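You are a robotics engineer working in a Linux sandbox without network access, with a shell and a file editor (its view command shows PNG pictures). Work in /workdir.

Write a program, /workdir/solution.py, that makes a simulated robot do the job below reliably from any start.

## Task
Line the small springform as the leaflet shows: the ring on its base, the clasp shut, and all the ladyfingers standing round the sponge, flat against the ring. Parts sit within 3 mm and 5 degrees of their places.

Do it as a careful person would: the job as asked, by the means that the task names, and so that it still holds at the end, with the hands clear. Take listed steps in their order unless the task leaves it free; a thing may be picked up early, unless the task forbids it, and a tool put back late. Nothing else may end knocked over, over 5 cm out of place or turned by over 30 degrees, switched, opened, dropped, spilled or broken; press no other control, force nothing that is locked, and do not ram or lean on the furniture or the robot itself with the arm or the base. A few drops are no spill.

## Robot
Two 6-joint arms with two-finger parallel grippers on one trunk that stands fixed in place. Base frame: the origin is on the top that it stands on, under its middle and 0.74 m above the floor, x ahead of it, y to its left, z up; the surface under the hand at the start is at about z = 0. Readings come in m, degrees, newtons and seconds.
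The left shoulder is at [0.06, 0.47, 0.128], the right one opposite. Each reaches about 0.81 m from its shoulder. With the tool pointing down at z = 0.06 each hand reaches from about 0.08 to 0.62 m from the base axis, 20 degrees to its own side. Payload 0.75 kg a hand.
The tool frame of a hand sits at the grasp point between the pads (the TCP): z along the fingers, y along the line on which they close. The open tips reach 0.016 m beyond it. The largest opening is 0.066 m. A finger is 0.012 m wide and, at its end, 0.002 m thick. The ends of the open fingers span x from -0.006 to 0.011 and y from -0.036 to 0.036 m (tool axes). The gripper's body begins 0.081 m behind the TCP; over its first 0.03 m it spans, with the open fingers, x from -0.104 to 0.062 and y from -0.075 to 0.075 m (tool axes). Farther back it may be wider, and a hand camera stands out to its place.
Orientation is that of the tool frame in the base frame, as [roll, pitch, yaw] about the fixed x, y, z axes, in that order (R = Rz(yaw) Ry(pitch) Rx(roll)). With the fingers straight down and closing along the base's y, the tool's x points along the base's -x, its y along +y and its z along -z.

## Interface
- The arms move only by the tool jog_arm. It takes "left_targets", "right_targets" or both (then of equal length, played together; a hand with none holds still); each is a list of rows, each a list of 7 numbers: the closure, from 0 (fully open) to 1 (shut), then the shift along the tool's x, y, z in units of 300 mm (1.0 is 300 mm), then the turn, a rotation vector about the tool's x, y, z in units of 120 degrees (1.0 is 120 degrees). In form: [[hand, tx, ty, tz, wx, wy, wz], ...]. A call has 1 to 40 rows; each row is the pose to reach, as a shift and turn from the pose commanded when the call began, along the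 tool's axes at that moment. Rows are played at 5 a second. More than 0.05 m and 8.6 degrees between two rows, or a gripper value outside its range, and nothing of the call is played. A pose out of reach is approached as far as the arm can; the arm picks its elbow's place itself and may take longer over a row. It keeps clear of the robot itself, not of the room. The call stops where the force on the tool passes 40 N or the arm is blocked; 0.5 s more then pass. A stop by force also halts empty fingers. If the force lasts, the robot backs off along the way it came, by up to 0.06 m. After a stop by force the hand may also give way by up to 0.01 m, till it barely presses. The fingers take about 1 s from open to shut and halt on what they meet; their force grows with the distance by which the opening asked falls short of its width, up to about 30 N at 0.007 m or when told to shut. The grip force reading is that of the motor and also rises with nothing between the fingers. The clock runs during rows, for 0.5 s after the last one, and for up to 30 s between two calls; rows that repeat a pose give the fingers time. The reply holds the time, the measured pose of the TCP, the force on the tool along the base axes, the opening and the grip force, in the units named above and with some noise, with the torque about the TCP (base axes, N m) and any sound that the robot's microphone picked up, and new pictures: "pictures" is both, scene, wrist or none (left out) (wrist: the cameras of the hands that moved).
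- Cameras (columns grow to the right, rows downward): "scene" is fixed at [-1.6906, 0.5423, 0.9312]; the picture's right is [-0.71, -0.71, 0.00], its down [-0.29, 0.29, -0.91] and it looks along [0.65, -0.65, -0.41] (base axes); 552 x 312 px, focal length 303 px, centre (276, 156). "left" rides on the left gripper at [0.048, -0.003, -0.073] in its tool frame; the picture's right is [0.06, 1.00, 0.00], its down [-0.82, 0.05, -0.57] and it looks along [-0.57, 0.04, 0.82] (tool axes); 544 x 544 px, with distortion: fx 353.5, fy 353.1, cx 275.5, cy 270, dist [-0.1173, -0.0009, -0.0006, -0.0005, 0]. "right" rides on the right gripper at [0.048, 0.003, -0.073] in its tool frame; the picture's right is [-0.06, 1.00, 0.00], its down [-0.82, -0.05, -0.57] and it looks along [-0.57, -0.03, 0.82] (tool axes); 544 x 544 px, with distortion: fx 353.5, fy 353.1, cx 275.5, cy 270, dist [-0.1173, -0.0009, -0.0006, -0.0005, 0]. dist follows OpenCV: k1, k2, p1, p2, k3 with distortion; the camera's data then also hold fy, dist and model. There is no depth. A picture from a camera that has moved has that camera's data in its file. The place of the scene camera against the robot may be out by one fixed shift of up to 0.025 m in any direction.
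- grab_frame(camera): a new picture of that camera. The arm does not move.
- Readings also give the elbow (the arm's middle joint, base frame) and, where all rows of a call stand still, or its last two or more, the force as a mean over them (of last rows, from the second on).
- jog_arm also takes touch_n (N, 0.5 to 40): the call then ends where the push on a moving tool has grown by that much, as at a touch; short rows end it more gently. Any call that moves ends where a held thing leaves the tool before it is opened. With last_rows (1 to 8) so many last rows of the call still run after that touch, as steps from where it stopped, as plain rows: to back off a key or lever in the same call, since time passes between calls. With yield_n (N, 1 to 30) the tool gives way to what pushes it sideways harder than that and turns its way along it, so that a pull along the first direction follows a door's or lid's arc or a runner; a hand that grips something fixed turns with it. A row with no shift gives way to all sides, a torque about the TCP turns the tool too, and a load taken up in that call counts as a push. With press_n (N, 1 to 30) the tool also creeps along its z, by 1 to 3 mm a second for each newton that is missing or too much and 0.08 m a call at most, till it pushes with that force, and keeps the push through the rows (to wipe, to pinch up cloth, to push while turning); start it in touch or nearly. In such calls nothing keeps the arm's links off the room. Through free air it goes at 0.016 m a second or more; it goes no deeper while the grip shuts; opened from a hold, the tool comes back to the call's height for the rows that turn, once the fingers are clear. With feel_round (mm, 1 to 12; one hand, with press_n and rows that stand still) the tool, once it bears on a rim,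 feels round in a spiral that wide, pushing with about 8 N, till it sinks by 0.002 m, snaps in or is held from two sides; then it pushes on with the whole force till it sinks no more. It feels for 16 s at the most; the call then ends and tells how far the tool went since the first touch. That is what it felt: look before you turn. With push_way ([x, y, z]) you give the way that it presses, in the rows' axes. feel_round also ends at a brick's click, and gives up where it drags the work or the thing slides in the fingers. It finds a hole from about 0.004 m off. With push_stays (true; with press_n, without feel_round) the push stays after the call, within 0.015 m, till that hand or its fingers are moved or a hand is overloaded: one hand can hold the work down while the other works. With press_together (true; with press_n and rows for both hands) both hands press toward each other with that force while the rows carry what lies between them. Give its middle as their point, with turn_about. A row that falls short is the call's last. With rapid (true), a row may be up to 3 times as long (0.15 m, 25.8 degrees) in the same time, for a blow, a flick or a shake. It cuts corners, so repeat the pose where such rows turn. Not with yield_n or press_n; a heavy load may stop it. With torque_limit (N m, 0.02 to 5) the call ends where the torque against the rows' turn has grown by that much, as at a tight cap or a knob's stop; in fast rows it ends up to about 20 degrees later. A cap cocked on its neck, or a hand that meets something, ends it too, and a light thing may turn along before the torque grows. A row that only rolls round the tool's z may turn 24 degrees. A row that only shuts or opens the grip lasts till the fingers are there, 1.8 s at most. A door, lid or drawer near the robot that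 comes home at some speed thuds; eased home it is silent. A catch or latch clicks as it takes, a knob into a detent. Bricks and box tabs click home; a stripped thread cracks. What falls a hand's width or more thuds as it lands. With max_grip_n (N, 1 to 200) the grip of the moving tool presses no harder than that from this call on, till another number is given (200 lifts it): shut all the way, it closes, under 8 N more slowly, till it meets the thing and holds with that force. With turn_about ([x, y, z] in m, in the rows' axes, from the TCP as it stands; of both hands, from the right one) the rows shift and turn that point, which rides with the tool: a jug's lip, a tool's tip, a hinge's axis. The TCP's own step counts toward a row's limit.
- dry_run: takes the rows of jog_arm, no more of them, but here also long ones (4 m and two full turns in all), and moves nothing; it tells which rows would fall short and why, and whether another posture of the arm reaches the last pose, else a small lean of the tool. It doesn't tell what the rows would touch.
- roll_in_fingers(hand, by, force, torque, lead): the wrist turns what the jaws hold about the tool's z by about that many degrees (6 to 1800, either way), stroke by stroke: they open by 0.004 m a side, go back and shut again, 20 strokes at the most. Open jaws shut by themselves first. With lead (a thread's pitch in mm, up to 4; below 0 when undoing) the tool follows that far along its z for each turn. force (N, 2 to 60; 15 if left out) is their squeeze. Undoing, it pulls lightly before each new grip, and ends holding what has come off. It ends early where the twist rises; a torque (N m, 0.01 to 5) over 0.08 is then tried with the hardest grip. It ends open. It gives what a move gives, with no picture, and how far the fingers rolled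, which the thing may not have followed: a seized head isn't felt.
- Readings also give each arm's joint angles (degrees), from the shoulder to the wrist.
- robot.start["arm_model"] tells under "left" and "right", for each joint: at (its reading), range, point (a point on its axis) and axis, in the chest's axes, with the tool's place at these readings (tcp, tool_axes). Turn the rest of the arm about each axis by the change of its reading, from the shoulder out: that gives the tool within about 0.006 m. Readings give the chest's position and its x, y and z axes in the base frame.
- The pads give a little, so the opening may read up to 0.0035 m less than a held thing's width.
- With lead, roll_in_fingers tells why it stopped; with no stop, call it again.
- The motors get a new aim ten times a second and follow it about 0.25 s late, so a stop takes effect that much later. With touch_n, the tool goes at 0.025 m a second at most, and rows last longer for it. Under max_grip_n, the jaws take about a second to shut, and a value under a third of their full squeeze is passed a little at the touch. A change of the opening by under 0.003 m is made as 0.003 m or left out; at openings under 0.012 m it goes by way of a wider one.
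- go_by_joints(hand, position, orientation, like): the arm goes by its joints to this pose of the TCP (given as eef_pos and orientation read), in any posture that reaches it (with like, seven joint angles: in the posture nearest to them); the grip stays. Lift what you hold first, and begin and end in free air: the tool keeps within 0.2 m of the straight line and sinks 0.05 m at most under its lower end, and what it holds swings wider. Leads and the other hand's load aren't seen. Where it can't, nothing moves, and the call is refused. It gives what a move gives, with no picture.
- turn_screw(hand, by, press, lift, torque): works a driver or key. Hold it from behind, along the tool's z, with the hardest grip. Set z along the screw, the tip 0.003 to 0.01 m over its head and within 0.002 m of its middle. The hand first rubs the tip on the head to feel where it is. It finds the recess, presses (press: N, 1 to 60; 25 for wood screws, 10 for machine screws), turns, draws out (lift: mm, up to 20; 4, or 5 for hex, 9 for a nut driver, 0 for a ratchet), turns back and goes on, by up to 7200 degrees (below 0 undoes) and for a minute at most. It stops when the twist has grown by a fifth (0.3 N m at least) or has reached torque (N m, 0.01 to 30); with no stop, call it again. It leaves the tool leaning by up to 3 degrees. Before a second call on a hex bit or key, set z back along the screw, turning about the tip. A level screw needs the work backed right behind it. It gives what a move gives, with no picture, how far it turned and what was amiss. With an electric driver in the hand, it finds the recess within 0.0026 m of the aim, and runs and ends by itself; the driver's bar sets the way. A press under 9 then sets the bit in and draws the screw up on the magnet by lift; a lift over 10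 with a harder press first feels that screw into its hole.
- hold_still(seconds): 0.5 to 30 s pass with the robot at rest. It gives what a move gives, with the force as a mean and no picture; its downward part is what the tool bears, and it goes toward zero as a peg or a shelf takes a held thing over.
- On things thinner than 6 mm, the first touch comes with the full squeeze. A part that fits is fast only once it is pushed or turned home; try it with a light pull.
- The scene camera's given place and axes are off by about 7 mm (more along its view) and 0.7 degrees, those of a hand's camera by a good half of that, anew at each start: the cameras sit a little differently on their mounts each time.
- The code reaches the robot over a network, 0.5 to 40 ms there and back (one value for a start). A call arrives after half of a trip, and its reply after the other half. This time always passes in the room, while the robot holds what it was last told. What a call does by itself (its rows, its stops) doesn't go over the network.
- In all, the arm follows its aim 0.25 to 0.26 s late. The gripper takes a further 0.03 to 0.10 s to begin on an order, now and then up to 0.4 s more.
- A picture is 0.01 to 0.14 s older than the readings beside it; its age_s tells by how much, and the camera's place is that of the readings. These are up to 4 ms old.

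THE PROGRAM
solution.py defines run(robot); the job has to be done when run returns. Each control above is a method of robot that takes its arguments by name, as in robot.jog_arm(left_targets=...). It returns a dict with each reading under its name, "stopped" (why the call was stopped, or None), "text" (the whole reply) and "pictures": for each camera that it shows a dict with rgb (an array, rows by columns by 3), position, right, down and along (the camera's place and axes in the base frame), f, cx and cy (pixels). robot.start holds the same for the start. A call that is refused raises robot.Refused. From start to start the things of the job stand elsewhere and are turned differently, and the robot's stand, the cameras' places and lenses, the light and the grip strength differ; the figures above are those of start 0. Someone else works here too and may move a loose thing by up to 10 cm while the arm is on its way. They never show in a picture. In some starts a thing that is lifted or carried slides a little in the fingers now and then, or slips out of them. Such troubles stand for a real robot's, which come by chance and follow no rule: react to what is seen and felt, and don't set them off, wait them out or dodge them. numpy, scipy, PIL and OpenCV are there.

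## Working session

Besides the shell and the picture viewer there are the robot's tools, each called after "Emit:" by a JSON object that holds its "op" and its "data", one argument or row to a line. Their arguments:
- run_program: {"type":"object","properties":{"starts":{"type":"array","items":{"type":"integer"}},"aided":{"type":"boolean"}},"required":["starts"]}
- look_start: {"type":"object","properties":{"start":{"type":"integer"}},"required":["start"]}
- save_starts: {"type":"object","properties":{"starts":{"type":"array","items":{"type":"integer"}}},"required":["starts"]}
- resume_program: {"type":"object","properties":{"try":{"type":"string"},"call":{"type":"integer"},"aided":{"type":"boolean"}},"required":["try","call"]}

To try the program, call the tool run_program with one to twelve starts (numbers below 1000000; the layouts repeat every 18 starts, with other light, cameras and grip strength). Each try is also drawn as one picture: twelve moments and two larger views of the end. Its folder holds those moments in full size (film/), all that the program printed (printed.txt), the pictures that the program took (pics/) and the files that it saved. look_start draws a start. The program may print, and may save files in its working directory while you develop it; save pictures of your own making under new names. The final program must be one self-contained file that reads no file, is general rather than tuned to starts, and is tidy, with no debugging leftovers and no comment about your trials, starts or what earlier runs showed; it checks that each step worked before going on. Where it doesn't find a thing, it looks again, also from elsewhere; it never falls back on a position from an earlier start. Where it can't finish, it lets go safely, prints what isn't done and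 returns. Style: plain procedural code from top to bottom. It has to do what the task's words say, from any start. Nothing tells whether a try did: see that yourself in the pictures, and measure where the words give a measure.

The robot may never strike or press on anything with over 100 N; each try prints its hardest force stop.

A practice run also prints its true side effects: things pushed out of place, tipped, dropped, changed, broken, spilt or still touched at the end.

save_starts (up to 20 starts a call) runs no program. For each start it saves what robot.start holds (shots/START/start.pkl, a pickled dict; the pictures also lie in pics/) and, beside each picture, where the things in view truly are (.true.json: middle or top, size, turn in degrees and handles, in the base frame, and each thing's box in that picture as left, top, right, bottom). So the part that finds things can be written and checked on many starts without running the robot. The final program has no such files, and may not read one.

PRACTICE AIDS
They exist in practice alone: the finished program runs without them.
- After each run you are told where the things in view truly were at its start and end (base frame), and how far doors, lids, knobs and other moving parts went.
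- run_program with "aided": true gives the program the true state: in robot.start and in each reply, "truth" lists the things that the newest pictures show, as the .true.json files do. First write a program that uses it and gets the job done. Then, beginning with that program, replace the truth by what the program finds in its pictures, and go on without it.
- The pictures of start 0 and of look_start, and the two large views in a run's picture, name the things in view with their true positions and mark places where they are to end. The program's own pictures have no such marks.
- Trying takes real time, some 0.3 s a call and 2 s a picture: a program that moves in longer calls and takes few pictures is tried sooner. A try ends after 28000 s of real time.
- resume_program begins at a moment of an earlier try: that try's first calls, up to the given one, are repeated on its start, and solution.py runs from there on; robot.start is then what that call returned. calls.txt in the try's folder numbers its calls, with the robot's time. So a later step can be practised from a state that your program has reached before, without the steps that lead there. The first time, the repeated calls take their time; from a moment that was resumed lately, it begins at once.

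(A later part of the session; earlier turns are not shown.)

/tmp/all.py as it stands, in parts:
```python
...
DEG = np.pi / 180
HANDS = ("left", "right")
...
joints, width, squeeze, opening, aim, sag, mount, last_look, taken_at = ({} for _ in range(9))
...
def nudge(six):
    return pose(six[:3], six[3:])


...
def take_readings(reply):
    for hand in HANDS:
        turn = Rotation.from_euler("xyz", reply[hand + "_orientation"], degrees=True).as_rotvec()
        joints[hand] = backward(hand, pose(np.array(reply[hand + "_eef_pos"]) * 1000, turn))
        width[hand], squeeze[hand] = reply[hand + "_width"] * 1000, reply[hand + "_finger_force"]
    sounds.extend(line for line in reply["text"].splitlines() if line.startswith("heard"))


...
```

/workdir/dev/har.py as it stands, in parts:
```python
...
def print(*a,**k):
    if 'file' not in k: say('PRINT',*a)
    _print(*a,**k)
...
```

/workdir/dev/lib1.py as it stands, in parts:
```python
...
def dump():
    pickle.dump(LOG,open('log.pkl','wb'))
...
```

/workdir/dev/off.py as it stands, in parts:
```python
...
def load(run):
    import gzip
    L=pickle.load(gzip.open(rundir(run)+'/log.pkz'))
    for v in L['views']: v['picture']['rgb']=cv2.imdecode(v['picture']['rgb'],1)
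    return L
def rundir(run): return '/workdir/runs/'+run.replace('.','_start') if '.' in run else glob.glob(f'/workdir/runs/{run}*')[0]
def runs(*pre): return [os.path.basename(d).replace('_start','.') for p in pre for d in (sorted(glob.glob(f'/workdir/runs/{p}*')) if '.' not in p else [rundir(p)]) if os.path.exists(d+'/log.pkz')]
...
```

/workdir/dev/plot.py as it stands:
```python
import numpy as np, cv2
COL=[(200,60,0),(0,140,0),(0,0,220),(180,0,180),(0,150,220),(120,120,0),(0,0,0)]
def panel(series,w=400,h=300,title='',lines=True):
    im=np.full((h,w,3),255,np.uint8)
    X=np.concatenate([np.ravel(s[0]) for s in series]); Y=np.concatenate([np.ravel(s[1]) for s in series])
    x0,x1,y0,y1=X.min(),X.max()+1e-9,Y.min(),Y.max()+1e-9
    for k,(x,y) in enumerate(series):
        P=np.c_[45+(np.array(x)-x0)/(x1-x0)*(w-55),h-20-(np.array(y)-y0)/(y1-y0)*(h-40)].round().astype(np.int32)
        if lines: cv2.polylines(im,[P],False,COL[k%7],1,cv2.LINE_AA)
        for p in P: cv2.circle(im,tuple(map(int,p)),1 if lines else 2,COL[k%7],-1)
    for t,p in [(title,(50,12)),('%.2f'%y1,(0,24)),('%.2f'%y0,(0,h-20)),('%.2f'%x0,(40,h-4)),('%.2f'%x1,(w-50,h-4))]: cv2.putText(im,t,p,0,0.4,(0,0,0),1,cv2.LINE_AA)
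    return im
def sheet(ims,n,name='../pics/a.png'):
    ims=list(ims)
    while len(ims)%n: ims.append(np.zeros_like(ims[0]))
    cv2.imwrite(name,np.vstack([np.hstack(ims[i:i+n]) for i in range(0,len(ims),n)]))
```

```bash
cd /workdir/dev && cat p5_line.py
```

```text
# ---------------------------------------------------------------- where the ladyfingers are and belong

def slot_pose(name, inward=0.0, aside=0.0):
    """A ladyfinger's place in the ring's frame: x along the wall, y toward the sponge."""
    middle = apply(relative("base", "ring"), (0, 0, FLOOR_TOP + BISCUIT_HALF[2]))
    return flat(*middle, SLOTS[name] + aside / SLOT_RADIUS) @ flat(SLOT_RADIUS - inward, 0, 0, np.pi / 2)


def miss(name, aside=0.0):
    """How far a ladyfinger lies beside its place, and how it is turned. A held one is judged by its foot."""
    frame = inverse(slot_pose(name, 0, aside)) @ relative(name, "ring")
    return apply(frame, (0, 0, -BISCUIT_HALF[2] * (parent[name] in HANDS)))[:2], wrap(2 * heading(frame)) / 2


def in_place(name, mm, degrees, aside=0.0):
    """Whether a ladyfinger is this near its place, and square both to it and to the wall behind it."""
    shift, turn = miss(name, aside)
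    askew = max(abs(turn), abs(turn - shift[0] / SLOT_RADIUS))
    return np.linalg.norm(shift) < mm and np.hypot(askew, lean(relative(name, "ring"))) < degrees * DEG


def neighbours(name):
    """The ladyfingers that stand next to this one's place, each with the way along the wall that leads from it."""
    pairs = [(BISCUITS[(BISCUITS.index(name) - away) % len(BISCUITS)], away) for away in (1, -1)]
    return [(other, away) for other, away in pairs if parent[other] == "ring"]


def give_way(name):
    """How far along the wall to aim, so as to leave room for the last ladyfinger and not to push a neighbour."""
    aside = ROOM_FOR_LAST[name]
    return aside + sum(0.6 * away * np.clip(away * (miss(other)[0][0] - aside) - 0.3, 0, 1.5)
                       for other, away in neighbours(name))


def slot_guesses(name):
    """A ladyfinger at its place in the pan: upright, leaning a little, or lying against the sponge."""
    shift, turn = miss(name)
    upright = slot_pose(name) @ flat(*shift.clip(-3, 3), 0, np.clip(turn, -0.1, 0.1))
    leaning = slot_pose(name, 0, shift[0].clip(-3, 3))
    return [("ring", upright, (1.5, 1, 0.3), (1, 0.3, 3)),
            ("ring", leaning @ pose((0, 4, 0), (-8 * DEG, 0, 0)), (2, 2, 1), (3, 3, 6)),
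            ("ring", leaning @ pose((0, 10, -1.5), (-20 * DEG, 0, 0)), (4, 1.5, 1), (2, 6, 8))]


def sockets_near(name, distance):
    """The sockets within this distance of a ladyfinger, the nearest first."""
    distances = np.linalg.norm(relative(name, "rack")[:2, 3] - SOCKETS, axis=1)
    return [SOCKETS[k] for k in np.argsort(distances) if distances[k] < distance]


def free_sockets(name, distance=np.inf):
    """The sockets near a ladyfinger in which no other one stands."""
    taken = [socket for other in standing_in("rack") if other != name for socket in sockets_near(other, 18)]
    return [socket for socket in sockets_near(name, distance) if socket not in taken]


def socket_guesses(sockets):
    """A ladyfinger in one of these sockets: upright or leaning either way."""
    return [("rack", socket_pose(socket, slant * DEG), *(((1, 1, 0.5), 3) if slant else ((0.8, 0.8, 0.2), (0.5, 0.5, 2))))
            for socket in sockets for slant in (0, 16, -16, 8, -8)]


def leaning_in_rack():
    return [name for name in standing_in("rack") if lean(relative(name, "rack")) > 6 * DEG]


# ---------------------------------------------------------------- from the rack into the pan

def handy(frame, hold):
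    """Of the two tool poses that hold a ladyfinger standing there, the one that the hand is
    already over, or else the one that turns the wrist less."""
    tools = [frame @ flat(0, 0, 0, yaw) @ hold for yaw in (0, np.pi)]
    steps = [inverse(tool) @ tool_pose("right") for tool in tools]
    below = [tool for tool, step in zip(tools, steps) if np.linalg.norm(step[:2, 3]) < 25 and step[0, 0] > 0.9]
    return min(below or tools, key=lambda tool: tool[0, 0] + 0.2 * tool[1, 0] - 3 * in_reach("right", tool, 6))


def face_grip(frame):
    return handy(frame, pinch(0, 0, BISCUIT_GRIP_HEIGHT, 0))


def grip_gently(robot, name, size=2 * BISCUIT_HALF[1]):
    """Shut to a hair over the ladyfinger's size, then onto it: met at speed, it would break."""
    gap = size + 1
    for _ in range(6):
        grip(robot, "right", gap, rows=1)
        if abs(size + 1 - width["right"]) < 0.8:
            grip(robot, "right", 0, gentle_squeeze())
            take_hold(name, "right", relative(name, "right"), (0.8, 1, 0.8), (1.5, 2.5, 2))
            return
        gap += 0.5 * np.clip(size + 1 - width["right"], -1, 1)
        grip(robot, "right", size + 7, rows=1)
    raise Trouble("the fingers did not close as asked")


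def release_biscuit(robot, name, holder):
    attach(name, holder, relative(name, holder), 1, 2)
    grip(robot, "right", width["right"] + 10.5, gentle_squeeze())
    rise(robot, "right", CRUISING_HEIGHT)


def expect_rack(robot, view, moved):
    loosen("rack", (moved, moved, 0), (0, 0, moved / 3))
    if not fit(view, "rack"):
        find(robot, "right", "rack")
        raise Trouble("the rack has been moved")


def expect_pan(view, moved):
    """Match the pan; if it is not there, it has to be found and measured anew."""
    seen = see_pan(view, moved)
    if not seen:
        del parent["lever"]
        raise Trouble("the pan has been moved")
    return seen


def take_biscuit(robot, name):
    opening["right"] = 26
    travel(robot, "right", raised(face_grip(place_of(name)), 45))
    view = look(robot, "right")
    expect_rack(robot, view, 1.5)
    nearby = [other for other in standing_in("rack") if np.linalg.norm(spot(other) - spot(name)) < 45]
    seen = [other for other in nearby if best_of([view], other, socket_guesses(sockets_near(other, 18)), share=0.7)]
    if name not in seen:
        lose(name)
    need(name in seen and not leaning_in_rack(), name + " or its neighbour does not stand upright in the rack")
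    move(robot, "right", raised(face_grip(place_of(name)), 22), 8)
    view = look(robot, "right")
    expect_rack(robot, view, 0)
    need(fit(view, name), name + " is not where it was")
    opening["right"] = 20
    move(robot, "right", face_grip(place_of(name)), 8)
    grip_gently(robot, name)
    rise(robot, "right", CARRYING_HEIGHT)
    see_held(robot, name, 1.3)


def carry_to(robot, name, frame, stride):
    held = relative(name, "right")
    move(robot, "right", handy(place_of("ring") @ frame, inverse(held)), stride, apply(held, (0, 0, -30)))


def lower_biscuit(robot, name):
    """Come down over the sponge, then outward into the row, so that no neighbour is pushed inward."""
    free_side = sum(away for _, away in neighbours(name))
    rise(robot, "right", CARRYING_HEIGHT)
    for height, inward, room in ((92, 7, 2), (42, 6, 2), (25, 0.7, 1)):
        aside = give_way(name) + room * free_side
        carry_to(robot, name, raised(slot_pose(name, inward, aside), height), 20 if height > 60 else 6)
        view = see_held(robot, name)
        if height > 30:
            expect_pan(view, 1 if height > 60 else 0.1)
        else:
            see_pan(view)


def see_in_row(robot, name):
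    """Look at the held ladyfinger and at its neighbours, which it may have nudged."""
    for other, _ in neighbours(name):
        loosen(other, (0.5, 0.3, 0), (0, 0, 1))
    see_pan(see_held(robot, name))


def stand_biscuit(robot, name):
    """Line the foot up just over the pan's floor and set it down; if it slides aside, do so again more lightly."""
    depth = 1.2
    for _ in range(4):
        aside = give_way(name)
        for height in (7, 4):
            carry_to(robot, name, raised(slot_pose(name, 0, aside), height), 6)
            see_in_row(robot, name)
            if in_place(name, 1.2, 2.7, aside):
                break
        carry_to(robot, name, raised(slot_pose(name, 0, aside), -depth), 4)
        if in_place(name, 1.4, 3.2, aside):
            break
        depth = np.clip((slot_pose(name) - relative(name, "ring"))[2, 3], -2, depth)


def leave_in_pan(robot, name):
    release_biscuit(robot, name, "ring")
    view = look(robot, "right")
    see_pan(view)
    if not best_of([view], name, slot_guesses(name), 0.8, share=0.7):
        lose(name)
        raise Trouble(name + " is not seen in the pan")


def regrip_biscuit(robot, name):
    """Take a ladyfinger in the pan again. The inner finger sweeps it upright, and the grip turns it square."""
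    upright = slot_pose(name, 0, miss(name)[0][0].clip(-3, 3))
    opening["right"] = 48
    travel(robot, "right", raised(face_grip(place_of("ring") @ upright @ flat(0, 15)), 45))
    expect_pan(look(robot, "right"), 0.5)
    for gap in (48, 40, 32, 24, 17):
        opening["right"] = gap
        move(robot, "right", face_grip(place_of("ring") @ upright @ flat(0, gap / 2 - 8.5)), 6)
    attach(name, "ring", upright, 1, 1)
    grip_gently(robot, name)
    see_in_row(robot, name)


# ---------------------------------------------------------------- a ladyfinger that has fallen

def lying_guesses(view, name):
    """Whatever looks from above like a ladyfinger lying flat or aslant, on the table or on something."""
    guesses = []
    for height, slope in ((5, 0), (35, 0), (20, 20), (50, 28), (35, 55)):
        rest = pose((0, 0, height), ((90 - slope) * DEG, 0, 0))
        points, tangents, _ = biscuit_outline(name, apply(inverse(rest), OVERHEAD))[0]
        edges = [(apply(rest, points), unit(tangents @ rest[:3, :3].T * (1, 1, 0)), DARKER)]
        doubt = ((6, 0.3, 6), (0.5, 4, 0.5)) if height == 5 else (6, (10, 4, 5))
        for frame in search(view, edges, np.arange(0, 180, 5) * DEG, spot(name), 140):
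            guesses += [(None, frame @ flat(0, 0, 0, yaw) @ rest, *doubt) for yaw in ((0, np.pi) if slope else (0,))]
    return guesses


def find_fallen(robot, name):
    """Look from three sides at the place over which a ladyfinger was lost."""
    below, views, guesses = spot(name) * (1, 1, 0), [], []
    frames = viewpoints("right", below, 290)[:1] + viewpoints("right", below, 270, (60, -70, 20, -25), OFF_CENTRE)[:2]
    for frame in frames:
        views.append(look_from(robot, "right", frame))
        see_pan(views[-1], 1)
        fit(views[-1], "rack")
        guesses = guesses or lying_guesses(views[-1], name)
    guesses = socket_guesses(free_sockets(name, 50)) + slot_guesses(name) + guesses
    need(views and best_of(views, name, guesses, 0.85, share=0.55, least=20) > 0.5, name + " was not found")


def hand_points(gap):
    """Points on the open fingers and just outside the gripper's body, in the tool's frame."""
    body = np.mgrid[-110:67:8, -80:81:8, -115:-74:20].reshape(3, -1).T
    back, across, outward, side = np.mgrid[0:90:4, 0:1:5j, 0:1:3j, -1:2:2].reshape(4, -1)
    fingers = np.c_[across * (10 + 0.55 * back) - 1 - 0.36 * back,
                    side * (gap / 2 + outward * (2 + 0.4 * back)), FINGERTIP - back]
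    return np.vstack([body, fingers])


def hand_fits(tool, name):
    """Whether the right hand gets to this pose at a ladyfinger and touches nothing else."""
    points = apply(tool, hand_points(EDGE_GAP))
    on_rack = apply(inverse(place_of("rack")), points)[:, :2]
    ground = np.maximum(RACK_FLOOR * np.all(np.abs(on_rack) < RACK_HALF, axis=1),
                        SOCKET_TOP * np.all(np.abs(on_rack) < RACK_HALF - 8, axis=1))
    toward_leaflet = points[:, 0] - spot("rack")[0] > RACK_HALF[0] + points[:, 2] / 2
    if np.any((points[:, 2] < ground - 1) | toward_leaflet | (np.linalg.norm(points[:, :2], axis=1) < POST_RADIUS)):
        return False
    for other in set(parent) - {name}:
        for half_x, half_y, bottom, top, hollow in solids(other):
            local = apply(inverse(place_of(other)), points)
            radius = np.linalg.norm(local[:, :2] / (half_x, half_y), axis=1)
            if np.any((radius < 1) & (radius >= hollow) & (local[:, 2] > bottom) & (local[:, 2] < top - 1)):
                return False
    return (all(in_reach("right", raised(tool, height), 6) for height in (0, 90))
            and backward("right", tool)[4] > 15 * DEG)


def tilt(tool):
    return np.pi - lean(tool)


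def choose_socket(name, hold):
    """A pose in a free socket, upright if may be, that the hand reaches with this hold; else None."""
    goals = [(slant, socket_pose(socket, slant * DEG) @ flat(0, 0, 0, yaw))
             for socket in free_sockets(name) for slant in (0, 14, -14) for yaw in (0, np.pi)]
    goals.sort(key=lambda goal: round(2 * abs(goal[0]) + tilt(goal[1] @ hold) / DEG))
    return next((goal for _, goal in goals
                 if tilt(goal @ hold) < 50 * DEG and hand_fits(place_of("rack") @ goal @ hold, name)), None)


def choose_edge_grip(name):
    """Which way up to count a ladyfinger, and a hold across its width by which it can be stood in a socket."""
    flips = [pose(turn=np.pi * axis) for axis in np.eye(4, 3)]
    holds = [pose((0, -1, along), (-slant * DEG, 0, 0)) @ pinch(0, 0, FINGERTIP, side * np.pi / 2)
             for along in (22, 10) for slant in (0, 15, 30, 38, 46, 54, 62) for side in (1, -1)]
    ways = [(flip, hold, place_of(name) @ flip @ hold) for flip in flips for hold in holds]
    for flip, hold, tool in sorted(ways, key=lambda way: np.hypot(tilt(way[1]), tilt(way[2]))):
        if tilt(tool) < 55 * DEG and hand_fits(tool, name) and choose_socket(name, hold) is not None:
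            return flip, hold
    raise Trouble(name + " lies where the fingers cannot get at it")


def take_by_edges(robot, name):
    flip, hold = choose_edge_grip(name)
    attach(name, parent[name], relative(name, parent[name]) @ flip, 1, 2)
    opening["right"] = EDGE_GAP
    travel(robot, "right", raised(place_of(name) @ hold, 55), CARRYING_HEIGHT)
    for height in (25, 0):
        view = look(robot, "right")
        see_pan(view)
        fit(view, "rack")
        need(fit(view, name, share=0.55), name + " is not where it was")
        move(robot, "right", raised(place_of(name) @ hold, height), 6)
    grip_gently(robot, name, 2 * BISCUIT_HALF[0])
    move(robot, "right", tool_pose("right") @ flat(0, 0, -20), 6)


def put_in_socket(robot, name):
    rise(robot, "right", CARRYING_HEIGHT)
    see_held(robot, name, 1.3)
    goal = choose_socket(name, relative("right", name))
    need(goal is not None, "no socket can be reached with " + name)
    for height in (90, 45, 26, 1):
        held = relative(name, "right")
        tool = place_of("rack") @ goal @ flat(0, 0, height) @ inverse(held)
        move(robot, "right", tool, 20 if height > 60 else 5, apply(held, (0, 0, -35)))
        if height > 20:
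            expect_rack(robot, see_held(robot, name), 0.5)
    release_biscuit(robot, name, "rack")


# ---------------------------------------------------------------- the whole job

def place_biscuit(robot, name):
    """Stand a ladyfinger at its place, from wherever it is."""
    if held_by("right") and width["right"] > BISCUIT_HALF[0]:
        put_in_socket(robot, held_by("right"))
    if "lever" not in parent or not pan_is_handy():
        ready_pan(robot)
    if parent[name] is None:
        find_fallen(robot, name)
    for other in [name] if parent[name] is None else leaning_in_rack():
        take_by_edges(robot, other)
        put_in_socket(robot, other)
    if parent[name] == "rack":
        take_biscuit(robot, name)
    standing = parent[name] == "ring"
    if standing:
        regrip_biscuit(robot, name)
    else:
        lower_biscuit(robot, name)
    if not (standing and in_place(name, 2.1, 3.2)):
        stand_biscuit(robot, name)
    leave_in_pan(robot, name)
    need(in_place(name, 2.4, 4.2), name + " is not at its place")


def survey_lining(robot):
    """Look into the pan from three sides, and name the ladyfingers in it that are not at their places."""
    lining, views, seen = standing_in("ring"), [], []
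    for name in lining:
        loosen(name, (0.8, 0.6, 0), (1, 0.2, 2), pose((0, 0, -BISCUIT_HALF[2])))
    for frame in viewpoints("right", spot("base") + (0, 0, 50), 230, (80, -20, -120), OFF_CENTRE):
        views.append(look_from(robot, "right", frame))
        seen += expect_pan(views[-1], 1)
    for name in lining:
        if seen.count(name) < 2 and not best_of(views, name, slot_guesses(name), 0.78, share=0.6):
            lose(name)
    return [name for name in lining if parent[name] != "ring" or not in_place(name, 2.7, 4.2)]


def tidy_lining(robot):
    if "lever" not in parent:
        ready_pan(robot)
    astray = survey_lining(robot)
    for name in astray:
        place_biscuit(robot, name)
    need(not astray, "ladyfingers had shifted and were set again")


def back_off(robot):
    """After a mishap, note what has slipped out, free the fingers of what they should not hold, and lift them."""
    for hand in HANDS:
        spread[INDEX[hand], INDEX[hand]] += (0.1 * ARM_SIGMA) ** 2
        if held_by(hand):
            play(robot, hand, [aim[hand]] * 3)
            if not still_holds(hand):
                lose(held_by(hand))
        if not held_by(hand) and opening[hand] < 18:
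            grip(robot, hand, width[hand] + 12)
        rise(robot, hand, safe_height(hand))


def let_go(robot):
    """Put what a hand still holds back where it was taken."""
    for hand in HANDS:
        if held_by(hand) in BISCUITS:
            put_in_socket(robot, held_by(hand))
        elif held_by(hand):
            travel(robot, hand, taken_at[hand])
            grip(robot, hand, 18)
            lose("ring")
            rise(robot, hand, CRUISING_HEIGHT)


def persist(robot, step, *details):
    """Take a step, several times if need be, and tell whether it has worked."""
    for _ in range(6):
        try:
            back_off(robot)
            step(robot, *details)
            return True
        except (Trouble, robot.Refused) as trouble:
            print("Trouble:", trouble)
    return False


def line_pan(robot):
    """Take the steps in their order, and tell what is not done."""
    if not persist(robot, set_ring_on_base):
        return "the ring is not on the base, its clasp is open and the pan is not lined"
    if not persist(robot, shut_clasp):
        return "the clasp is not shut and the pan is not lined"
    if not persist(robot, ready_pan):
        return "the pan is not lined"
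    for name in BISCUITS * 2:
        if parent[name] != "ring" and not persist(robot, place_biscuit, name) and not persist(robot, let_go):
            return "the pan is only partly lined"
    tidy = persist(robot, tidy_lining)
    missing = len(BISCUITS) - len(standing_in("ring"))
    if missing:
        return "%d of the ladyfingers are not in the pan" % missing
    return None if tidy else "not all the ladyfingers stand at their places"


def run(robot):
    begin(robot)
    undone = line_pan(robot)
    persist(robot, let_go)
    print("Not done: %s." % undone if undone else "The springform is lined.")
```

```bash
cd /workdir/dev && cat mk.py ed.py x13.py e9.py ev.py; ls ../runs | tail -20
```

```text
"""mk.py [exp.py|-|final] [run call]"""
import sys,glob,pickle,gzip,base64,zlib
src=''.join(open(f).read() for f in sorted(glob.glob('/workdir/dev/p[0-9]_*.py')))
a=sys.argv[1:]
if a[:1]==['final']: src=src.rstrip()+'\n'
else:
    src+=open('/workdir/dev/dbg.py').read()+open('/workdir/dev/har.py').read()
    if a and a[0]!='-': src+=open(a[0]).read()
    if len(a)>1:
        L=pickle.load(gzip.open(glob.glob('/workdir/runs/'+(a[1].replace('.','_start') if '.' in a[1] else a[1]+'*'))[0]+'/log.pkz')); c=[c for c in L['calls'] if c['no']==int(a[2])+1][0]
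        src+='\nSNAPNO=%s\nSNAP=%r\n'%(a[2],base64.b64encode(zlib.compress(pickle.dumps(c['snap']))))
compile(src,'s','exec'); open('/workdir/solution.py','w').write(src)
def edit(f,*pairs):
    s=open(f).read()
    for a,b in zip(pairs[::2],pairs[1::2]):
        if isinstance(a,tuple):
            i=s.index(a[0]); j=s.index(a[1],i+1) if a[1] else len(s); s=s[:i]+b+s[j:]
        else:
            assert s.count(a)==1,(f,s.count(a),a); s=s.replace(a,b)
    open(f,'w').write(s)

class Dropper:
    """dev only: opens the fingers in the course of the next move, and tells it as a slip"""
    def __init__(s,r): s.r=r; s.start=r.start; s.Refused=r.Refused; s.part=None
    def __getattr__(s,n): return getattr(s.r,n)
    def jog_arm(s,**k):
        if s.part is None: return s.r.jog_arm(**k)
        key=[a for a in k if a.endswith('targets')][0]; R=k[key]; n=max(len(R)-1,1); i=int(round(s.part*(n-1))); s.part=None
        R=[list(r) for r in (R+R[-1:]*2)[:i+2]]
        for r in R[max(i-1,0):]: r[0]=1-(width[key[:-8]]+7)/66
        r=s.r.jog_arm(**dict(k,**{key:R})); say('DROPPED at row',i,'of',n)
        r=s.r.jog_arm(**{key:[[R[-1][0],0,0,-0.1,0,0,0],[R[-1][0],0,0,-0.1,0,0,0]]})
        r=s.r.jog_arm(**{key:[[1,0,0,0,0,0,0]]})
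        return dict(r,stopped='the held thing left the tool')
def experiment(robot):
    robot=Dropper(robot); seed=int(abs(robot.start['right_eef_pos'][0])*1e4); rng=np.random.default_rng(seed); G=globals()
    plan={'ring':int(rng.integers(0,3))}; plan.update({BISCUITS[k]:s for k,s in zip(rng.permutation(12),PLAN)}); say('PLAN',plan)
    count={}; _m=G['move']
    def move(r,hand,goal,*a,**k):
        n=held_by(hand)
        if n in plan:
            count[n]=count.get(n,-1)+1
            if count[n]==plan[n]: robot.part=rng.uniform(.3,1); say('PRINT DROP',n,plan.pop(n),'%.1f'%robot.part)
        _m(r,hand,goal,*a,**k)
    G['move']=move; _run(robot)
PLAN=(0,0,0,2)
exec(open('/workdir/dev/off.py').read())
import gzip
L=pickle.load(gzip.open(rundir(sys.argv[1])+'/log.pkz'))
for a,c in zip(L['calls'],L['calls'][1:]):
    if int(sys.argv[2])<=a['no']<=int(sys.argv[3]) and a['n']=='jog_arm':
        t=c['snap']['tabs']; h='right' if 'right_targets' in a['k'] else 'left'
        print(a['no'],'q',(t['joints'][h]/DEG).round(0),'q-aim',((t['joints'][h]-backward(h,t['aim'][h]))/DEG).round(1),'sag',(t['sag'][h]/DEG).round(1),a['r'][h+'_ft_force'],(np.array(a['r'][h+'_eef_pos'])*1e3).round())
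"""ev.py runprefix: troubles and the true errors at the last check"""
import sys,glob,re,numpy as np
for d in sorted(glob.glob('/workdir/runs/%s*'%sys.argv[1].replace('.','_start')),key=lambda d:int(d.split('start')[-1])):
    S=open(d+'/say.txt').read().split('\n'); out=[]; last={}
    for l in S:
        if 'PRINT' in l: out.append(re.sub(r' t\d+\] PRINT( Trying again:| Trouble:)?',']',l).replace('ladyfinger ','L'))
        if 'Traceback' in l: out.append('CRASH')
        if 'heard' in l and 'click' not in l: out.append(l[:70])
        m=re.search(r'CHECK ladyfinger (\d+) r (\S+) az (\S+) .* yaw (\S+) TRUE r (\S+) az (\S+) z (\S+) tilt (\S+)(?: yaw (\S+))?',l)
        if m: last[int(m[1])]=[float(x or 0) for x in m.groups()[1:]]
    msg=''
    if last:
        k=np.array(sorted(last)); A=np.array([last[i] for i in k]); w=lambda a:(a+180)%360-180
        daz=w(A[:,4]-15-30*k); e=np.hypot(A[:,3]-55.2,daz*0.963)
        msg='n%d r %.1f..%.1f daz %.1f..%.1f (est bias %.1f) maxerr %.1f tilt %d yaw %.1f'%(len(k),A[:,3].min(),A[:,3].max(),daz.min(),daz.max(),np.mean(w(A[:,4]-A[:,1])),e.max(),A[:,6].max(),np.abs(A[:,7]+daz).max())
    print(d.split('/')[-1],msg,*out,sep=' | ')
029_start30
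029_start31
030_start25
031_start25
031_start32
031_start33
032_start24
032_start34
032_start35
032_start36
032_start37
032_start38
032_start39
032_start40
033_start41
033_start42
033_start43
033_start44
033_start45
033_start46
```

```bash
cd /workdir/dev && cat cl.py sm.py rp.py; ls ../runs/033_start46 ../runs/033_start46/pics | head -30; cat ../runs/033_start46/printed.txt | head -40
```

```text
"""cl.py run a b: calls"""
import sys,pickle,gzip,numpy as np
L=pickle.load(gzip.open('/workdir/runs/%s/log.pkz'%sys.argv[1].replace('.','_start')))
for c in L['calls']:
    if int(sys.argv[2])<=c['no']<=int(sys.argv[3]) and 'r' in c and 'time' in c['r']:
        r=c['r']; h='left' if 'left_targets' in c['k'] else 'right'; T=c['k'].get(h+'_targets')
        print(c['no'],c['n'],h,'rows',T and len(T),'gap %.1f'%(66*(1-T[0][0])) if T else '',c['k'].get('max_grip_n',''),'t',r['time'],(np.array(r[h+'_eef_pos'])*1e3).round(1),'F',r[h+'_ft_force'],'w %.1f'%(r[h+'_width']*1e3),r[h+'_finger_force'],[l[:60] for l in r['text'].split('\n') if not l.startswith(('time','left_','right_','chest'))])
"""sm.py ncols scale height run:i,j,a-b ... [nomarks] [gamma]"""
exec(open('/workdir/dev/off.py').read())
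R=[];lab=[]
for a in sys.argv[4:]:
    if ':' not in a: continue
    run,ids=a.split(':'); V=load(run.replace('.','_start')+'/../'+run.replace('.','_start') if 0 else run)['views']
    for x in ids.split(','):
        x=list(map(int,x.split('-')))
        for i in range(x[0],min(x[-1]+1,len(V))):
            if 'gamma' in sys.argv: V[i]['picture']['rgb']=(255*(V[i]['picture']['rgb']/255)**0.6).astype(np.uint8)
            R.append(V[i]); lab.append(f'{run}:{i}')
show(R,int(sys.argv[1]),float(sys.argv[2]),int(sys.argv[3]),'nomarks' not in sys.argv,lab)
"""rp.py olddir variant.py|- runs...: replays recorded runs through the present estimator"""
exec(open('/workdir/dev/off.py').read())
OLD={}; exec(''.join(open(f).read() for f in sorted(glob.glob('/workdir/dev/%s/p[0-9]_*.py'%sys.argv[1])))+open('/workdir/dev/dbg.py').read(),OLD)
quiet(); fit=_fit; view_of=_view_of
class Done(Exception): pass
class Rep:
    class Refused(Exception): pass
    def __init__(s,L):
        s.C=L['calls']; s.V={v['call']:v for v in L['views'][2:]}; s.i=0; s.truth={}
    def step(s):
        c=s.C[s.i]
        if c['n']=='end': raise Done
        s.i+=1; r=c['r']
        if r.get('truth'):
            s.truth.update({t['name']:t for t in r['truth']}); s.B=[t for t in r['truth'] if t['name']=='ladyfinger']
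        if c['n']=='jog_arm': s.last=r; take_readings(r)
        return c
    def jog_arm(s,**k):
        while 'max_grip_n' in k and s.C[s.i]['n']=='jog_arm' and 'max_grip_n' not in s.C[s.i]['k']: s.step()
        c=s.C[s.i]
        if c['n']=='jog_arm' and ('max_grip_n' in k)==('max_grip_n' in c['k']): s.step()
        elif 'max_grip_n' in k: raise Done
        return s.last
    def grab_frame(s,camera):
        while True:
            c=s.step()
            if c['n']=='grab_frame': return dict(pictures={camera:s.V[c['no']]['picture']})
            if 'max_grip_n' in c['k']: raise Done
def errors(name):
    T=R.truth; yaw=T['small pan ring']['yaw']*DEG; b=np.array(T['small pan base']['centre'][:2])*1000
    F=inverse(flat(*spot('base')[:2],0,heading(place_of('ring'))))@place_of(name); O=inverse(flat(*b,0,yaw))
    p,t=min([(apply(O,np.array(t['centre'])*1000),t) for t in R.B],key=lambda b:np.linalg.norm(b[0]-F[:3,3]))
    d=flat(0,0,0,-bearing(p))[:3,:3]@(p-F[:3,3])
    return [*d,wrap(2*(t['yaw']*DEG-yaw-heading(F)))/2/DEG,lean(F)/DEG-t['tilt']]
_in=in_place
def in_place(name,*a):
    OLD['restore'](R.C[R.i]['snap']); a0={1.2:(1.2,2.5),1.4:(1.4,3),2.4:(2.1,4),2.7:(2.4,4.5),2.1:(0,0)}[a[0]] if sys.argv[1]=='e' else a; ok=OLD['in_place'](name,*a0)
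    if a[0]!=1.4: E.append([len(E2),a[0],BISCUITS.index(name),*errors(name),_in(name,*a),np.sign(tool_pose('right')[:2,0]@np.cross((0,0,1),spot(name)-spot('base'))[:2])])
    return ok
if sys.argv[2]!='-': exec(open(sys.argv[2]).read())
E=[];E2=[]
for run_ in runs(*sys.argv[3:]):
    L=load(run_); R=Rep(L)
    first=[v for v in L['views'] if v['hand']=='right' and any(f['name']=='base' for f in v['fits'])][0]
    while R.i<first['call']-2: R.step()
    restore(L['calls'][R.i]['snap']); n=len(E)
    try:
        find_clasp(R,'right',SHUT,looks=3); y0=R.truth['small pan ring']['yaw']
        for name in BISCUITS:
            for _ in range(3):
                try:
                    back_off(R); place_biscuit(R,name); break
                except Trouble as t:
                    if 'its place' not in str(t): print('   ',t)
        back_off(R); survey_lining(R)
    except Done: print('   desync',R.i,len(R.C))
    A=np.array(E[n:]); E2.append(0); f=lambda A:'%s +- %s'%(A[:,3:8].mean(0).round(1),A[:,3:8].std(0).round(1)) if len(A) else ''
    print(run_,'turn',R.truth['small pan ring']['yaw']-y0,'held',f(A[A[:,1]==1.2]),'survey',f(A[A[:,1]==2.7]),'flag',A[(A[:,1]==2.7)&(A[:,8]==0),2]+1)
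A=np.array(E); np.save('/tmp/rp_%s.npy'%sys.argv[2][:2],A)
for k in (1.2,2.4,2.7):
    B=A[A[:,1]==k][:,3:8]; print(k,'mean',B.mean(0).round(2),'rms',np.sqrt((B**2).mean(0)).round(2),'max',np.abs(B).max(0).round(1))
../runs/033_start46:
calls.txt
film
film.png
log.pkz
pics
printed.txt
say.txt
solution.py

../runs/033_start46/pics:
000_left.json
000_left.png
000_right.json
000_right.png
000_scene.json
000_scene.png
002_left.json
002_left.png
004_left.json
004_left.png
007_left.json
007_left.png
011_left.json
011_left.png
013_left.json
013_left.png
015_left.json
015_left.png
019_left.json
Trouble: the left arm was stopped: the held thing left the tool
Trouble: the right arm was stopped: the held thing left the tool
Trouble: the right arm was stopped: the held thing left the tool
Trouble: the right arm was stopped: the held thing left the tool
Trouble: ladyfinger 6 is not at its place
Trouble: the right arm was stopped: the held thing left the tool
Trouble: the ladyfinger 10 is not between the fingers
Trouble: ladyfinger 10 lies where the fingers cannot get at it
Trouble: ladyfinger 10 was not found
Trouble: ladyfinger 10 was not found
Trouble: ladyfinger 10 is not where it was
Trouble: the ladyfinger 10 is not between the fingers
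Trouble: ladyfinger 11 is not seen in the pan
Trouble: the ladyfinger 12 is not between the fingers
Trouble: ladyfinger 12 was not found
Trouble: ladyfinger 12 is not where it was
Trouble: ladyfinger 12 is not where it was
Trouble: ladyfinger 12 is not where it was
Trouble: ladyfinger 12 is not where it was
Trouble: ladyfinger 10 lies where the fingers cannot get at it
Trouble: ladyfinger 10 is not where it was
Trouble: ladyfinger 10 was not found
Trouble: ladyfinger 10 or its neighbour does not stand upright in the rack
Trouble: ladyfinger 10 was not found
Trouble: ladyfinger 10 was not found
Trouble: ladyfinger 12 or its neighbour does not stand upright in the rack
Trouble: ladyfinger 12 is not where it was
Trouble: ladyfinger 12 was not found
Trouble: ladyfinger 12 was not found
Trouble: ladyfinger 12 is not where it was
Trouble: ladyfinger 12 is not where it was
Trouble: ladyfinger 12 is not where it was
Trouble: ladyfinger 12 is not where it was
Trouble: ladyfinger 12 is not where it was
Trouble: ladyfinger 12 is not where it was
Trouble: ladyfinger 12 is not where it was
Trouble: ladyfinger 12 is not where it was
Not done: 2 of the ladyfingers are not in the pan.
```

```bash
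cd /workdir/dev && cat dbg.py har.py off.py; grep -n "crash" ../runs/033_start46/say.txt | head
```

```text
# ================= development hooks (not part of the final program)
import pickle as _pk, sys as _sys, time as _time, os as _os, traceback as _tb
np.set_printoptions(precision=2,suppress=True,linewidth=220)
DBG=dict(views=[],fits=[],calls=0,t=0,out=None,truth=None)
def say(*a):
    if DBG['out'] is None: DBG['out']=open('say.txt','a')
    print('[c%d v%d t%.0f]'%(DBG['calls'],len(DBG['views'])-1,DBG['t']),*a,file=DBG['out']); DBG['out'].flush()
def six(F):
    t=twist(F); return '(%.1f %.1f %.1f | %.1f %.1f %.1f)'%(*t[:3],*(t[3:]/DEG))
def desc(F): return '(%.1f %.1f %.1f yaw %.1f lean %.1f)'%(*F[:3,3],heading(F)/DEG,lean(F)/DEG)
def snapshot(): return dict(mem=remember(),tabs={k:dict(globals()[k]) for k in ('joints','width','squeeze','opening','aim','sag','mount','last_look','taken_at')},full=list(full_squeezes))
def restore(s):
    recall(s['mem']); full_squeezes[:]=s.get('full') or [4*s['tabs']['squeeze'].get('gentle',6)]
    for k,v in s['tabs'].items(): globals()[k].clear(); globals()[k].update(v)
_view_of=view_of
def view_of(picture,hand):
    v=_view_of(picture,hand)
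    DBG['views'].append(dict(picture=picture,hand=hand,fits=[],call=DBG['calls'],truth=DBG['truth'],tool=tool_pose(hand),snap=snapshot()))
    return v
_fit=fit
def fit(view,name,*a,**k):
    loc={}
    def prof(frame,ev,arg):
        if ev=='return' and frame.f_code is _fit.__code__: loc.update(frame.f_locals)
        return prof
    def tr(frame,ev,arg):
        if frame.f_code is _fit.__code__: frame.f_trace_lines=False; return prof
    p0=visible_edges(view,name)[0]; F0=in_camera(view,name)
    rec=DBG['views'][-1]
    if not rec['fits']: rec['snap']=snapshot()
    _sys.settrace(tr)
    try: ok=_fit(view,name,*a,**k)
    finally: _sys.settrace(None)
    f=dict(name=name,ok=ok,p0=p0,args=(a,k))
    if 'miss' in loc and len(loc['pixels'])==len(loc['miss']):
        good=loc['found']&(np.abs(loc['miss'])<1.3); f.update(p=loc['pixels'],good=good,place=place_of(name),rel=relative(name,parent[name]),parent=parent[name])
        say('  fit',name,'OK' if ok else 'FAIL','n%d q%.2f chi%.0f'%(len(good),good.mean(),loc['pull']@loc['doubt']@loc['pull']),'d%.1f'%np.linalg.norm((inverse(F0)@in_camera(view,name))[:3,3]),(six if parent[name] in HANDS else desc)(relative(name,parent[name])),parent[name] or '')
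    else: say('  fit',name,'unseen',len(p0))
    rec['fits'].append(f); rec['tool']=tool_pose(view['hand'])
    return ok
def overlay(rec,k=1.0,marks=True):
    im=cv2.resize(rec['picture']['rgb'][:,:,::-1],None,fx=k,fy=k,interpolation=cv2.INTER_AREA if k<1 else cv2.INTER_CUBIC)
    for f in rec['fits'] if marks else []:
        if 'p' in f:
            for p,g in zip(f['p'],f['good']): cv2.circle(im,tuple(int(x) for x in ((p+.5)*k-.5)*16),14,((0,255,0) if f['ok'] else (0,255,255)) if g else (0,0,255),-1,cv2.LINE_AA,4)
        if not f['ok']:
            for p in f['p0']: cv2.circle(im,tuple(int(x) for x in ((p+.5)*k-.5)*16),10,(255,0,255),-1,cv2.LINE_AA,4)
    return im

class Spy:
    def __init__(s,r): s.r=r; s.start=r.start; s.Refused=r.Refused; s.calls=[]; DBG['truth']=r.start.get('truth')
    def __getattr__(s,n):
        def f(**k):
            s.calls.append(dict(n=n,k=k,snap=snapshot(),no=DBG['calls']+1))
            r=getattr(s.r,n)(**k); DBG['calls']+=1; DBG['t']=r.get('time',DBG['t'])
            if r.get('truth'): DBG['truth']=r['truth']
            s.calls[-1]['r']={a:b for a,b in r.items() if a!='pictures'}
            if n!='grab_frame':
                DBG['last']=r
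                x=[l for l in r['text'].split('\n') if not l.startswith(('time','left_','right_','chest')) and 'joints allow' not in l]
                if x or r['stopped']: say('!!',r['stopped'],x)
            return r
        return f
_move=move
def move(robot,hand,goal,*a,**k):
    try: _move(robot,hand,goal,*a,**k)
    finally:
        T=tool_pose(hand); tip=k.get('tip',(0,0,FINGERTIP)); r=DBG.get('last',robot.start)
        say('move',hand,goal[:3,3].round(1),'yaw %.0f'%(wrap(heading(goal)+np.pi)/DEG),'err',(apply(T,tip)-apply(goal,tip)).round(1),(twist(T@inverse(goal))[3:]/DEG).round(1),'F',r[hand+'_ft_force'],'w %.1f'%width[hand])
_grip=grip
def grip(robot,hand,*a,**k):
    _grip(robot,hand,*a,**k); r=DBG['last']; say('grip',hand,a,k,'w %.1f'%width[hand],'f',r[hand+'_finger_force'],'F',r[hand+'_ft_force'])
def tell(*names):
    say('   TRUTH',*['%s %s y%.0f %s;'%(t['name'].split()[-1],[round(x*1000) for x in t['centre']],t.get('yaw',0),t.get('tilt',t.get('now'))) for t in DBG['truth'] or [] if t['name'].split()[-1] in names])
def check(name):
    O=inverse(flat(*spot('base')[:2],0,heading(place_of('ring')))); F=O@place_of(name); T=DBG['truth'] or []; msg=''
    for t in T: DBG[t['name']]=t
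    az=bearing(F[:3,3]); ax=flat(0,0,0,-az)[:3,:3]@F[:3,2]
    if T and 'small pan base' in DBG:
        yaw=DBG['small pan ring']['yaw']*DEG
        R=inverse(flat(*np.array(DBG['small pan base']['centre'][:2])*1000,0,yaw)); B=[(apply(R,np.array(t['centre'])*1000),t) for t in T if t['name']=='ladyfinger']
        if B: p,t=min(B,key=lambda b:np.linalg.norm(b[0]-F[:3,3])); msg='TRUE r %.1f az %.1f z %.0f tilt %s yaw %.1f dtool %.1f %.1f'%(np.hypot(*p[:2]),bearing(p)/DEG,p[2],t['tilt'],wrap(2*(t['yaw']*DEG-yaw-bearing(p)-np.pi/2))/2/DEG,*((p-F[:3,3])@(O@tool_pose('right'))[:3,:2]))
    say('   CHECK',name,'r %.1f az %.1f z %.1f out %.1f tang %.1f yaw %.1f'%(np.hypot(*F[:2,3]),az/DEG,F[2,3],ax[0]/DEG,ax[1]/DEG,wrap(2*(heading(F)-az-np.pi/2))/2/DEG),msg)
_in_place=in_place
def in_place(name,*a):
    if a[0]!=1.4: check(name)
    return _in_place(name,*a)
_print=print
def print(*a,**k):
    if 'file' not in k: say('PRINT',*a)
    _print(*a,**k)
_run=globals().get('run')
def run(robot):
    spy=Spy(robot)
    try:
        if 'SNAP' in globals():
            import base64,zlib; restore(_pk.loads(zlib.decompress(base64.b64decode(SNAP)))); take_readings(robot.start) if robot.start.get('left_eef_pos') else 0; DBG['calls']=SNAPNO
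        globals().get('experiment',_run)(spy)
    except Exception: say(_tb.format_exc()); _print(_tb.format_exc()[-80:])
    spy.calls.append(dict(n='end',snap=snapshot(),no=DBG['calls']+1))
    for rec in DBG['views']:
        rec['picture']=dict(rec['picture'],rgb=cv2.imencode('.png',rec['picture']['rgb'])[1])
    import gzip
    with gzip.open('log.pkz','wb',1) as f: _pk.dump(dict(views=DBG['views'],calls=spy.calls),f)
import sys,pickle,glob,time,os
src=''.join(open(f).read() for f in sorted(glob.glob('/workdir/dev/p[0-9]_*.py')))+open('/workdir/dev/dbg.py').read()
open('/tmp/all.py','w').write(src)
exec(compile(src,'/tmp/all.py','exec'))
DBG['out']=sys.stdout
from plot import sheet,panel
def show(recs,n=4,k=0.75,H=544,marks=True,labels=None):
    ims=[]
    for i,r in enumerate(recs):
        im=overlay(r,k,marks)[:int(H*k)].copy(); cv2.putText(im,str(labels[i] if labels else i),(3,im.shape[0]-6),0,0.5,(0,255,255),1); ims.append(im)
    sheet(ims,n,'/workdir/pics/a.png')
def load(run):
    import gzip
    L=pickle.load(gzip.open(rundir(run)+'/log.pkz'))
    for v in L['views']: v['picture']['rgb']=cv2.imdecode(v['picture']['rgb'],1)
    return L
def rundir(run): return '/workdir/runs/'+run.replace('.','_start') if '.' in run else glob.glob(f'/workdir/runs/{run}*')[0]
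def runs(*pre): return [os.path.basename(d).replace('_start','.') for p in pre for d in (sorted(glob.glob(f'/workdir/runs/{p}*')) if '.' not in p else [rundir(p)]) if os.path.exists(d+'/log.pkz')]
def mkview(r):
    view=dict(r['picture'],hand=r['hand'],image=r['picture']['rgb'].astype(np.float32)); view['clear']=clear_part(view)
    warmth = cv2.blur(view["image"] @ np.float32(WARMER), (5, 1)); view["grain"] = 0.74 * np.median(np.abs(warmth[2:] - warmth[:-2])) + 0.05
    DBG['views'].append(dict(r,fits=[])); return view
def after(L,r): return [c for c in L['calls'] if c['no']==r['call']+1][0]['snap']
def quiet(): DBG['out']=open('/dev/null','w')
1010:[c469 v159 t593] !! None ['heard: crash']
1766:[c569 v193 t754] !! None ['heard: crash']
```

```bash
cd /workdir/dev && python3 e9.py 033.46 450 472; grep -E "^\[c4(6[0-9]|70) " ../runs/033_start46/say.txt | grep -v " fit " | cut -c1-200
```

```text
450 q [86. 18. 89. -2. 74. 17.] q-aim [ 0.1 -0.9 -0.9 -2.2 -0.5 -0. ] sag [ 0.5 -0.3 -0.5 -1.5 -0.6  0.2] [1.2, 2.6, 3.8] [ 93. -38. 111.]
452 q [87. 19. 90. -1. 72. 18.] q-aim [ 0.2 -0.9 -1.2 -2.2 -0.3  0.2] sag [ 0.4 -0.3 -0.7 -1.8 -0.5  0.2] [0.5, 1.7, 3.6] [ 90. -36.  94.]
454 q [87. 19. 91. -1. 71. 18.] q-aim [ 0.  -0.9 -1.2 -1.9 -0.2 -0.2] sag [ 0.3 -0.3 -0.7 -1.8 -0.4  0.1] [1.1, 0.0, 2.0] [ 88. -37.  90.]
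456 q [87. 19. 91. -1. 70. 19.] q-aim [ 0.  -0.8 -1.2 -1.9 -0.2  0.3] sag [ 0.3 -0.3 -0.8 -2.  -0.4  0.1] [0.9, 2.2, 2.9] [ 88. -37.  85.]
457 q [87. 19. 91. -2. 71. 19.] q-aim [ 0.2  0.5 -0.2 -2.1 -0.4  0.4] sag [ 0.4 -0.2 -0.6 -2.  -0.3  0.1] [1.9, -0.9, -5.8] [ 86. -38.  91.]
459 q [87. 19. 91. -2. 70. 19.] q-aim [ 0.2 -1.  -0.1 -2.1 -0.8  0.4] sag [ 0.4 -0.3 -0.6 -2.  -0.7  0.1] [0.0, -3.4, 2.5] [ 87. -35.  91.]
461 q [87. 20. 91. -2. 70. 19.] q-aim [ 0.1 -1.  -0.9 -2.1 -0.5  0.4] sag [ 0.4 -0.4 -0.5 -2.  -0.7  0.1] [0.5, 1.9, 3.1] [ 86. -37.  85.]
462 q [87. 19. 91. -1. 70. 19.] q-aim [ 0.1 -1.  -0.7 -1.8 -0.7  0.3] sag [ 0.4 -0.4 -0.5 -2.  -0.7  0.1] [-0.8, -0.2, 2.5] [ 85. -38.  84.]
463 q [87. 17. 86. -1. 79. 19.] q-aim [ 0.2  0.2  0.4 -1.9 -0.7  0.2] sag [ 0.4 -0.4 -0.2 -2.  -0.6  0.1] [1.1, 2.2, -3.0] [ 85. -40. 132.]
465 q [ 40.   5. 101.   0.  70.  31.] q-aim [ 0.3 -1.  -0.1  0.8 -0.8 -1.1] sag [ 0.2 -1.   0.1 -1.4 -0.8 -0.5] [-5.9, -5.0, -1.9] [ 357. -218.  140.]
467 q [ 40.   8. 102.   1.  66.  31.] q-aim [ 0.4 -1.  -1.6  1.  -0.4 -1.2] sag [ 0.2 -0.6 -0.5 -0.8 -0.7 -0.5] [0.5, 1.2, 3.3] [ 363. -214.  113.]
469 q [ 40.  10. 104.   1.  63.  31.] q-aim [ 0.4 -0.7 -1.8  1.3 -0.  -1. ] sag [ 0.2 -0.3 -1.1 -0.2 -0.4 -0.5] [0.9, 1.6, 3.4] [ 361. -216.   91.]
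470 q [ 40.  10. 105.   0.  62.  31.] q-aim [ 0.4 -0.8 -1.7  0.9 -0.3 -1.1] sag [ 0.2 -0.3 -1.1 -0.2 -0.4 -0.5] [0.8, 0.8, 3.3] [ 362. -217.   90.]
471 q [ 40.  10. 104.   0.  63.  31.] q-aim [ 0.4 -0.7 -1.7  0.8 -0.2 -1.1] sag [ 0.2 -0.3 -1.1 -0.2 -0.4 -0.5] [0.2, 1.6, 2.5] [ 362. -217.   90.]
472 q [ 40.  10. 105.   0.  63.  31.] q-aim [ 0.4 -0.7 -1.7  0.8 -0.2 -1. ] sag [ 0.2 -0.3 -1.1 -0.2 -0.4 -0.5] [0.2, 0.7, 2.9] [ 362. -217.   89.]
[c460 v156 t581]    CHECK ladyfinger 9 r 55.4 az -77.5 z 54.3 out 0.1 tang 0.8 yaw 2.4 TRUE r 56.6 az -76.7 z 55 tilt 1 yaw 0.7 dtool 0.8 1.2
[c461 v156 t583] move right [ 85.2 -45.8  85. ] yaw 70 err [-0.5 -0.5  0.3] [-0.  -0.3  0.2] F [0.5, 1.9, 3.1] w 9.1
[c462 v156 t584] grip right (19.6, 6.225) {} w 19.2 f 0.0 F [-0.8, -0.2, 2.5]
[c463 v156 t586] move right [ 83.6 -46.8 135. ] yaw 70 err [-0.4 -2.7 -2.2] [-0.6 -0.   0.2] F [1.1, 2.2, -3.0] w 19.2
[c464 v157 t586]    CHECK ladyfinger 9 r 54.8 az -74.3 z 49.2 out 0.1 tang -0.1 yaw 1.6 TRUE r 55.4 az -72.8 z 49 tilt 0 yaw -3.2 dtool 1.4 0.5
[c465 v157 t590] move right [ 354.5 -227.9  132.9] yaw 10 err [-5.6  5.2  5.9] [ 2.7  0.7 -0.1] F [-5.9, -5.0, -1.9] w 26.2
[c467 v158 t592] move right [ 355.4 -228.4  109.9] yaw 11 err [-0.2  9.8  2.4] [ 1.9  1.  -0.6] F [0.5, 1.2, 3.3] w 26.2
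[c469 v159 t593] !! None ['heard: crash']
[c469 v159 t593] move right [ 355.6 -228.4   87.9] yaw 11 err [-1.7  7.2  1.5] [ 1.4  1.2 -0.7] F [0.9, 1.6, 3.4] w 21.1
[c470 v159 t594] grip right (np.float64(11.0),) {'rows': 1} w 11.0 f 0.0 F [0.8, 0.8, 3.3]
```

```bash
cd /workdir/dev && grep -h '!!' ../runs/*/say.txt | grep -v "None" | sed 's/^\[[^]]*\] //' | cut -c1-150 | sort | uniq -c | sort -rn | head -20; grep -l '!! [a-zA-Z]' ../runs/*/say.txt | xargs grep '!!' | grep -v "!! None" | cut -c1-90 | head -20
cat > e10.py <<'E'
exec(open('/workdir/dev/off.py').read())
import gzip
D={}
for run_ in runs('029','030','031','032','033'):
    L=pickle.load(gzip.open(rundir(run_)+'/log.pkz'))
    for h in HANDS:
        S=[]; q0=L['calls'][0]['snap']['tabs']['joints'][h]
        for c in L['calls']:
            if c['n']=='jog_arm' and h+'_targets' in c['k'] and 'r' in c:
                r=c['k'][h+'_targets'][-1]; take_readings(c['r'])
                S.append((nudge(np.r_[np.array(r[1:4])*300,np.array(r[4:])*120*DEG]),joints[h].copy(),bool(c['r']['stopped']) or 'out of reach' in c['r']['text'],'max_grip_n' in c['k'],c['no']))
        D[run_,h]=(q0,S)
pickle.dump(D,open('/tmp/moves.pkl','wb')); print(len(D))
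E
python3 e10.py | tail -1
```

```text
     19 !! stopped in row 1 (right hand): the held thing left the tool; the commanded pose is now the measured one ['heard: crash', 'stopped in row 1 (right h
      2 !! stopped in row 5 (right hand): the held thing left the tool; the commanded pose is now the measured one ['stopped in row 5 (right hand): the held t
      2 !! stopped in row 4 (right hand): the held thing left the tool; the commanded pose is now the measured one ['heard: crash', 'stopped in row 4 (right h
      1 !! stopped in row 6 (left hand): the held thing left the tool; the commanded pose is now the measured one ['stopped in row 6 (left hand): the held thi
      1 !! stopped in row 1 (right hand): the held thing left the tool; the commanded pose is now the measured one ['stopped in row 1 (right hand): the held t
../runs/015_start2/say.txt:[c185 v7 t261] !! stopped in row 4 (right hand): the held thing
../runs/016_start2/say.txt:[c198 v3 t308] !! stopped in row 4 (right hand): the held thing
../runs/020_start2/say.txt:[c25 v5 t30] !! stopped in row 1 (right hand): the held thing l
../runs/020_start2/say.txt:[c69 v9 t73] !! stopped in row 1 (right hand): the held thing l
../runs/020_start2/say.txt:[c91 v11 t95] !! stopped in row 1 (right hand): the held thing 
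../runs/020_start4/say.txt:[c25 v5 t30] !! stopped in row 1 (right hand): the held thing l
../runs/020_start4/say.txt:[c64 v9 t68] !! stopped in row 1 (right hand): the held thing l
../runs/020_start7/say.txt:[c25 v5 t31] !! stopped in row 1 (right hand): the held thing l
../runs/020_start7/say.txt:[c47 v7 t52] !! stopped in row 1 (right hand): the held thing l
../runs/020_start7/say.txt:[c69 v9 t73] !! stopped in row 1 (right hand): the held thing l
../runs/020_start7/say.txt:[c151 v11 t153] !! stopped in row 1 (right hand): the held thin
../runs/020_start8/say.txt:[c25 v5 t31] !! stopped in row 1 (right hand): the held thing l
../runs/020_start8/say.txt:[c107 v7 t116] !! stopped in row 1 (right hand): the held thing
../runs/024_start15/say.txt:[c232 v85 t309] !! stopped in row 5 (right hand): the held thi
../runs/024_start8/say.txt:[c150 v50 t218] !! stopped in row 1 (right hand): the held thin
../runs/025_start15/say.txt:[c14 v4 t21] !! stopped in row 1 (right hand): the held thing 
../runs/025_start2/say.txt:[c320 v14 t336] !! stopped in row 1 (right hand): the held thin
../runs/025_start8/say.txt:[c10 v4 t17] !! stopped in row 1 (right hand): the held thing l
../runs/025_start8/say.txt:[c388 v18 t411] !! stopped in row 1 (right hand): the held thin
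../runs/026_start8/say.txt:[c40 v6 t47] !! stopped in row 1 (right hand): the held thing l
60
```

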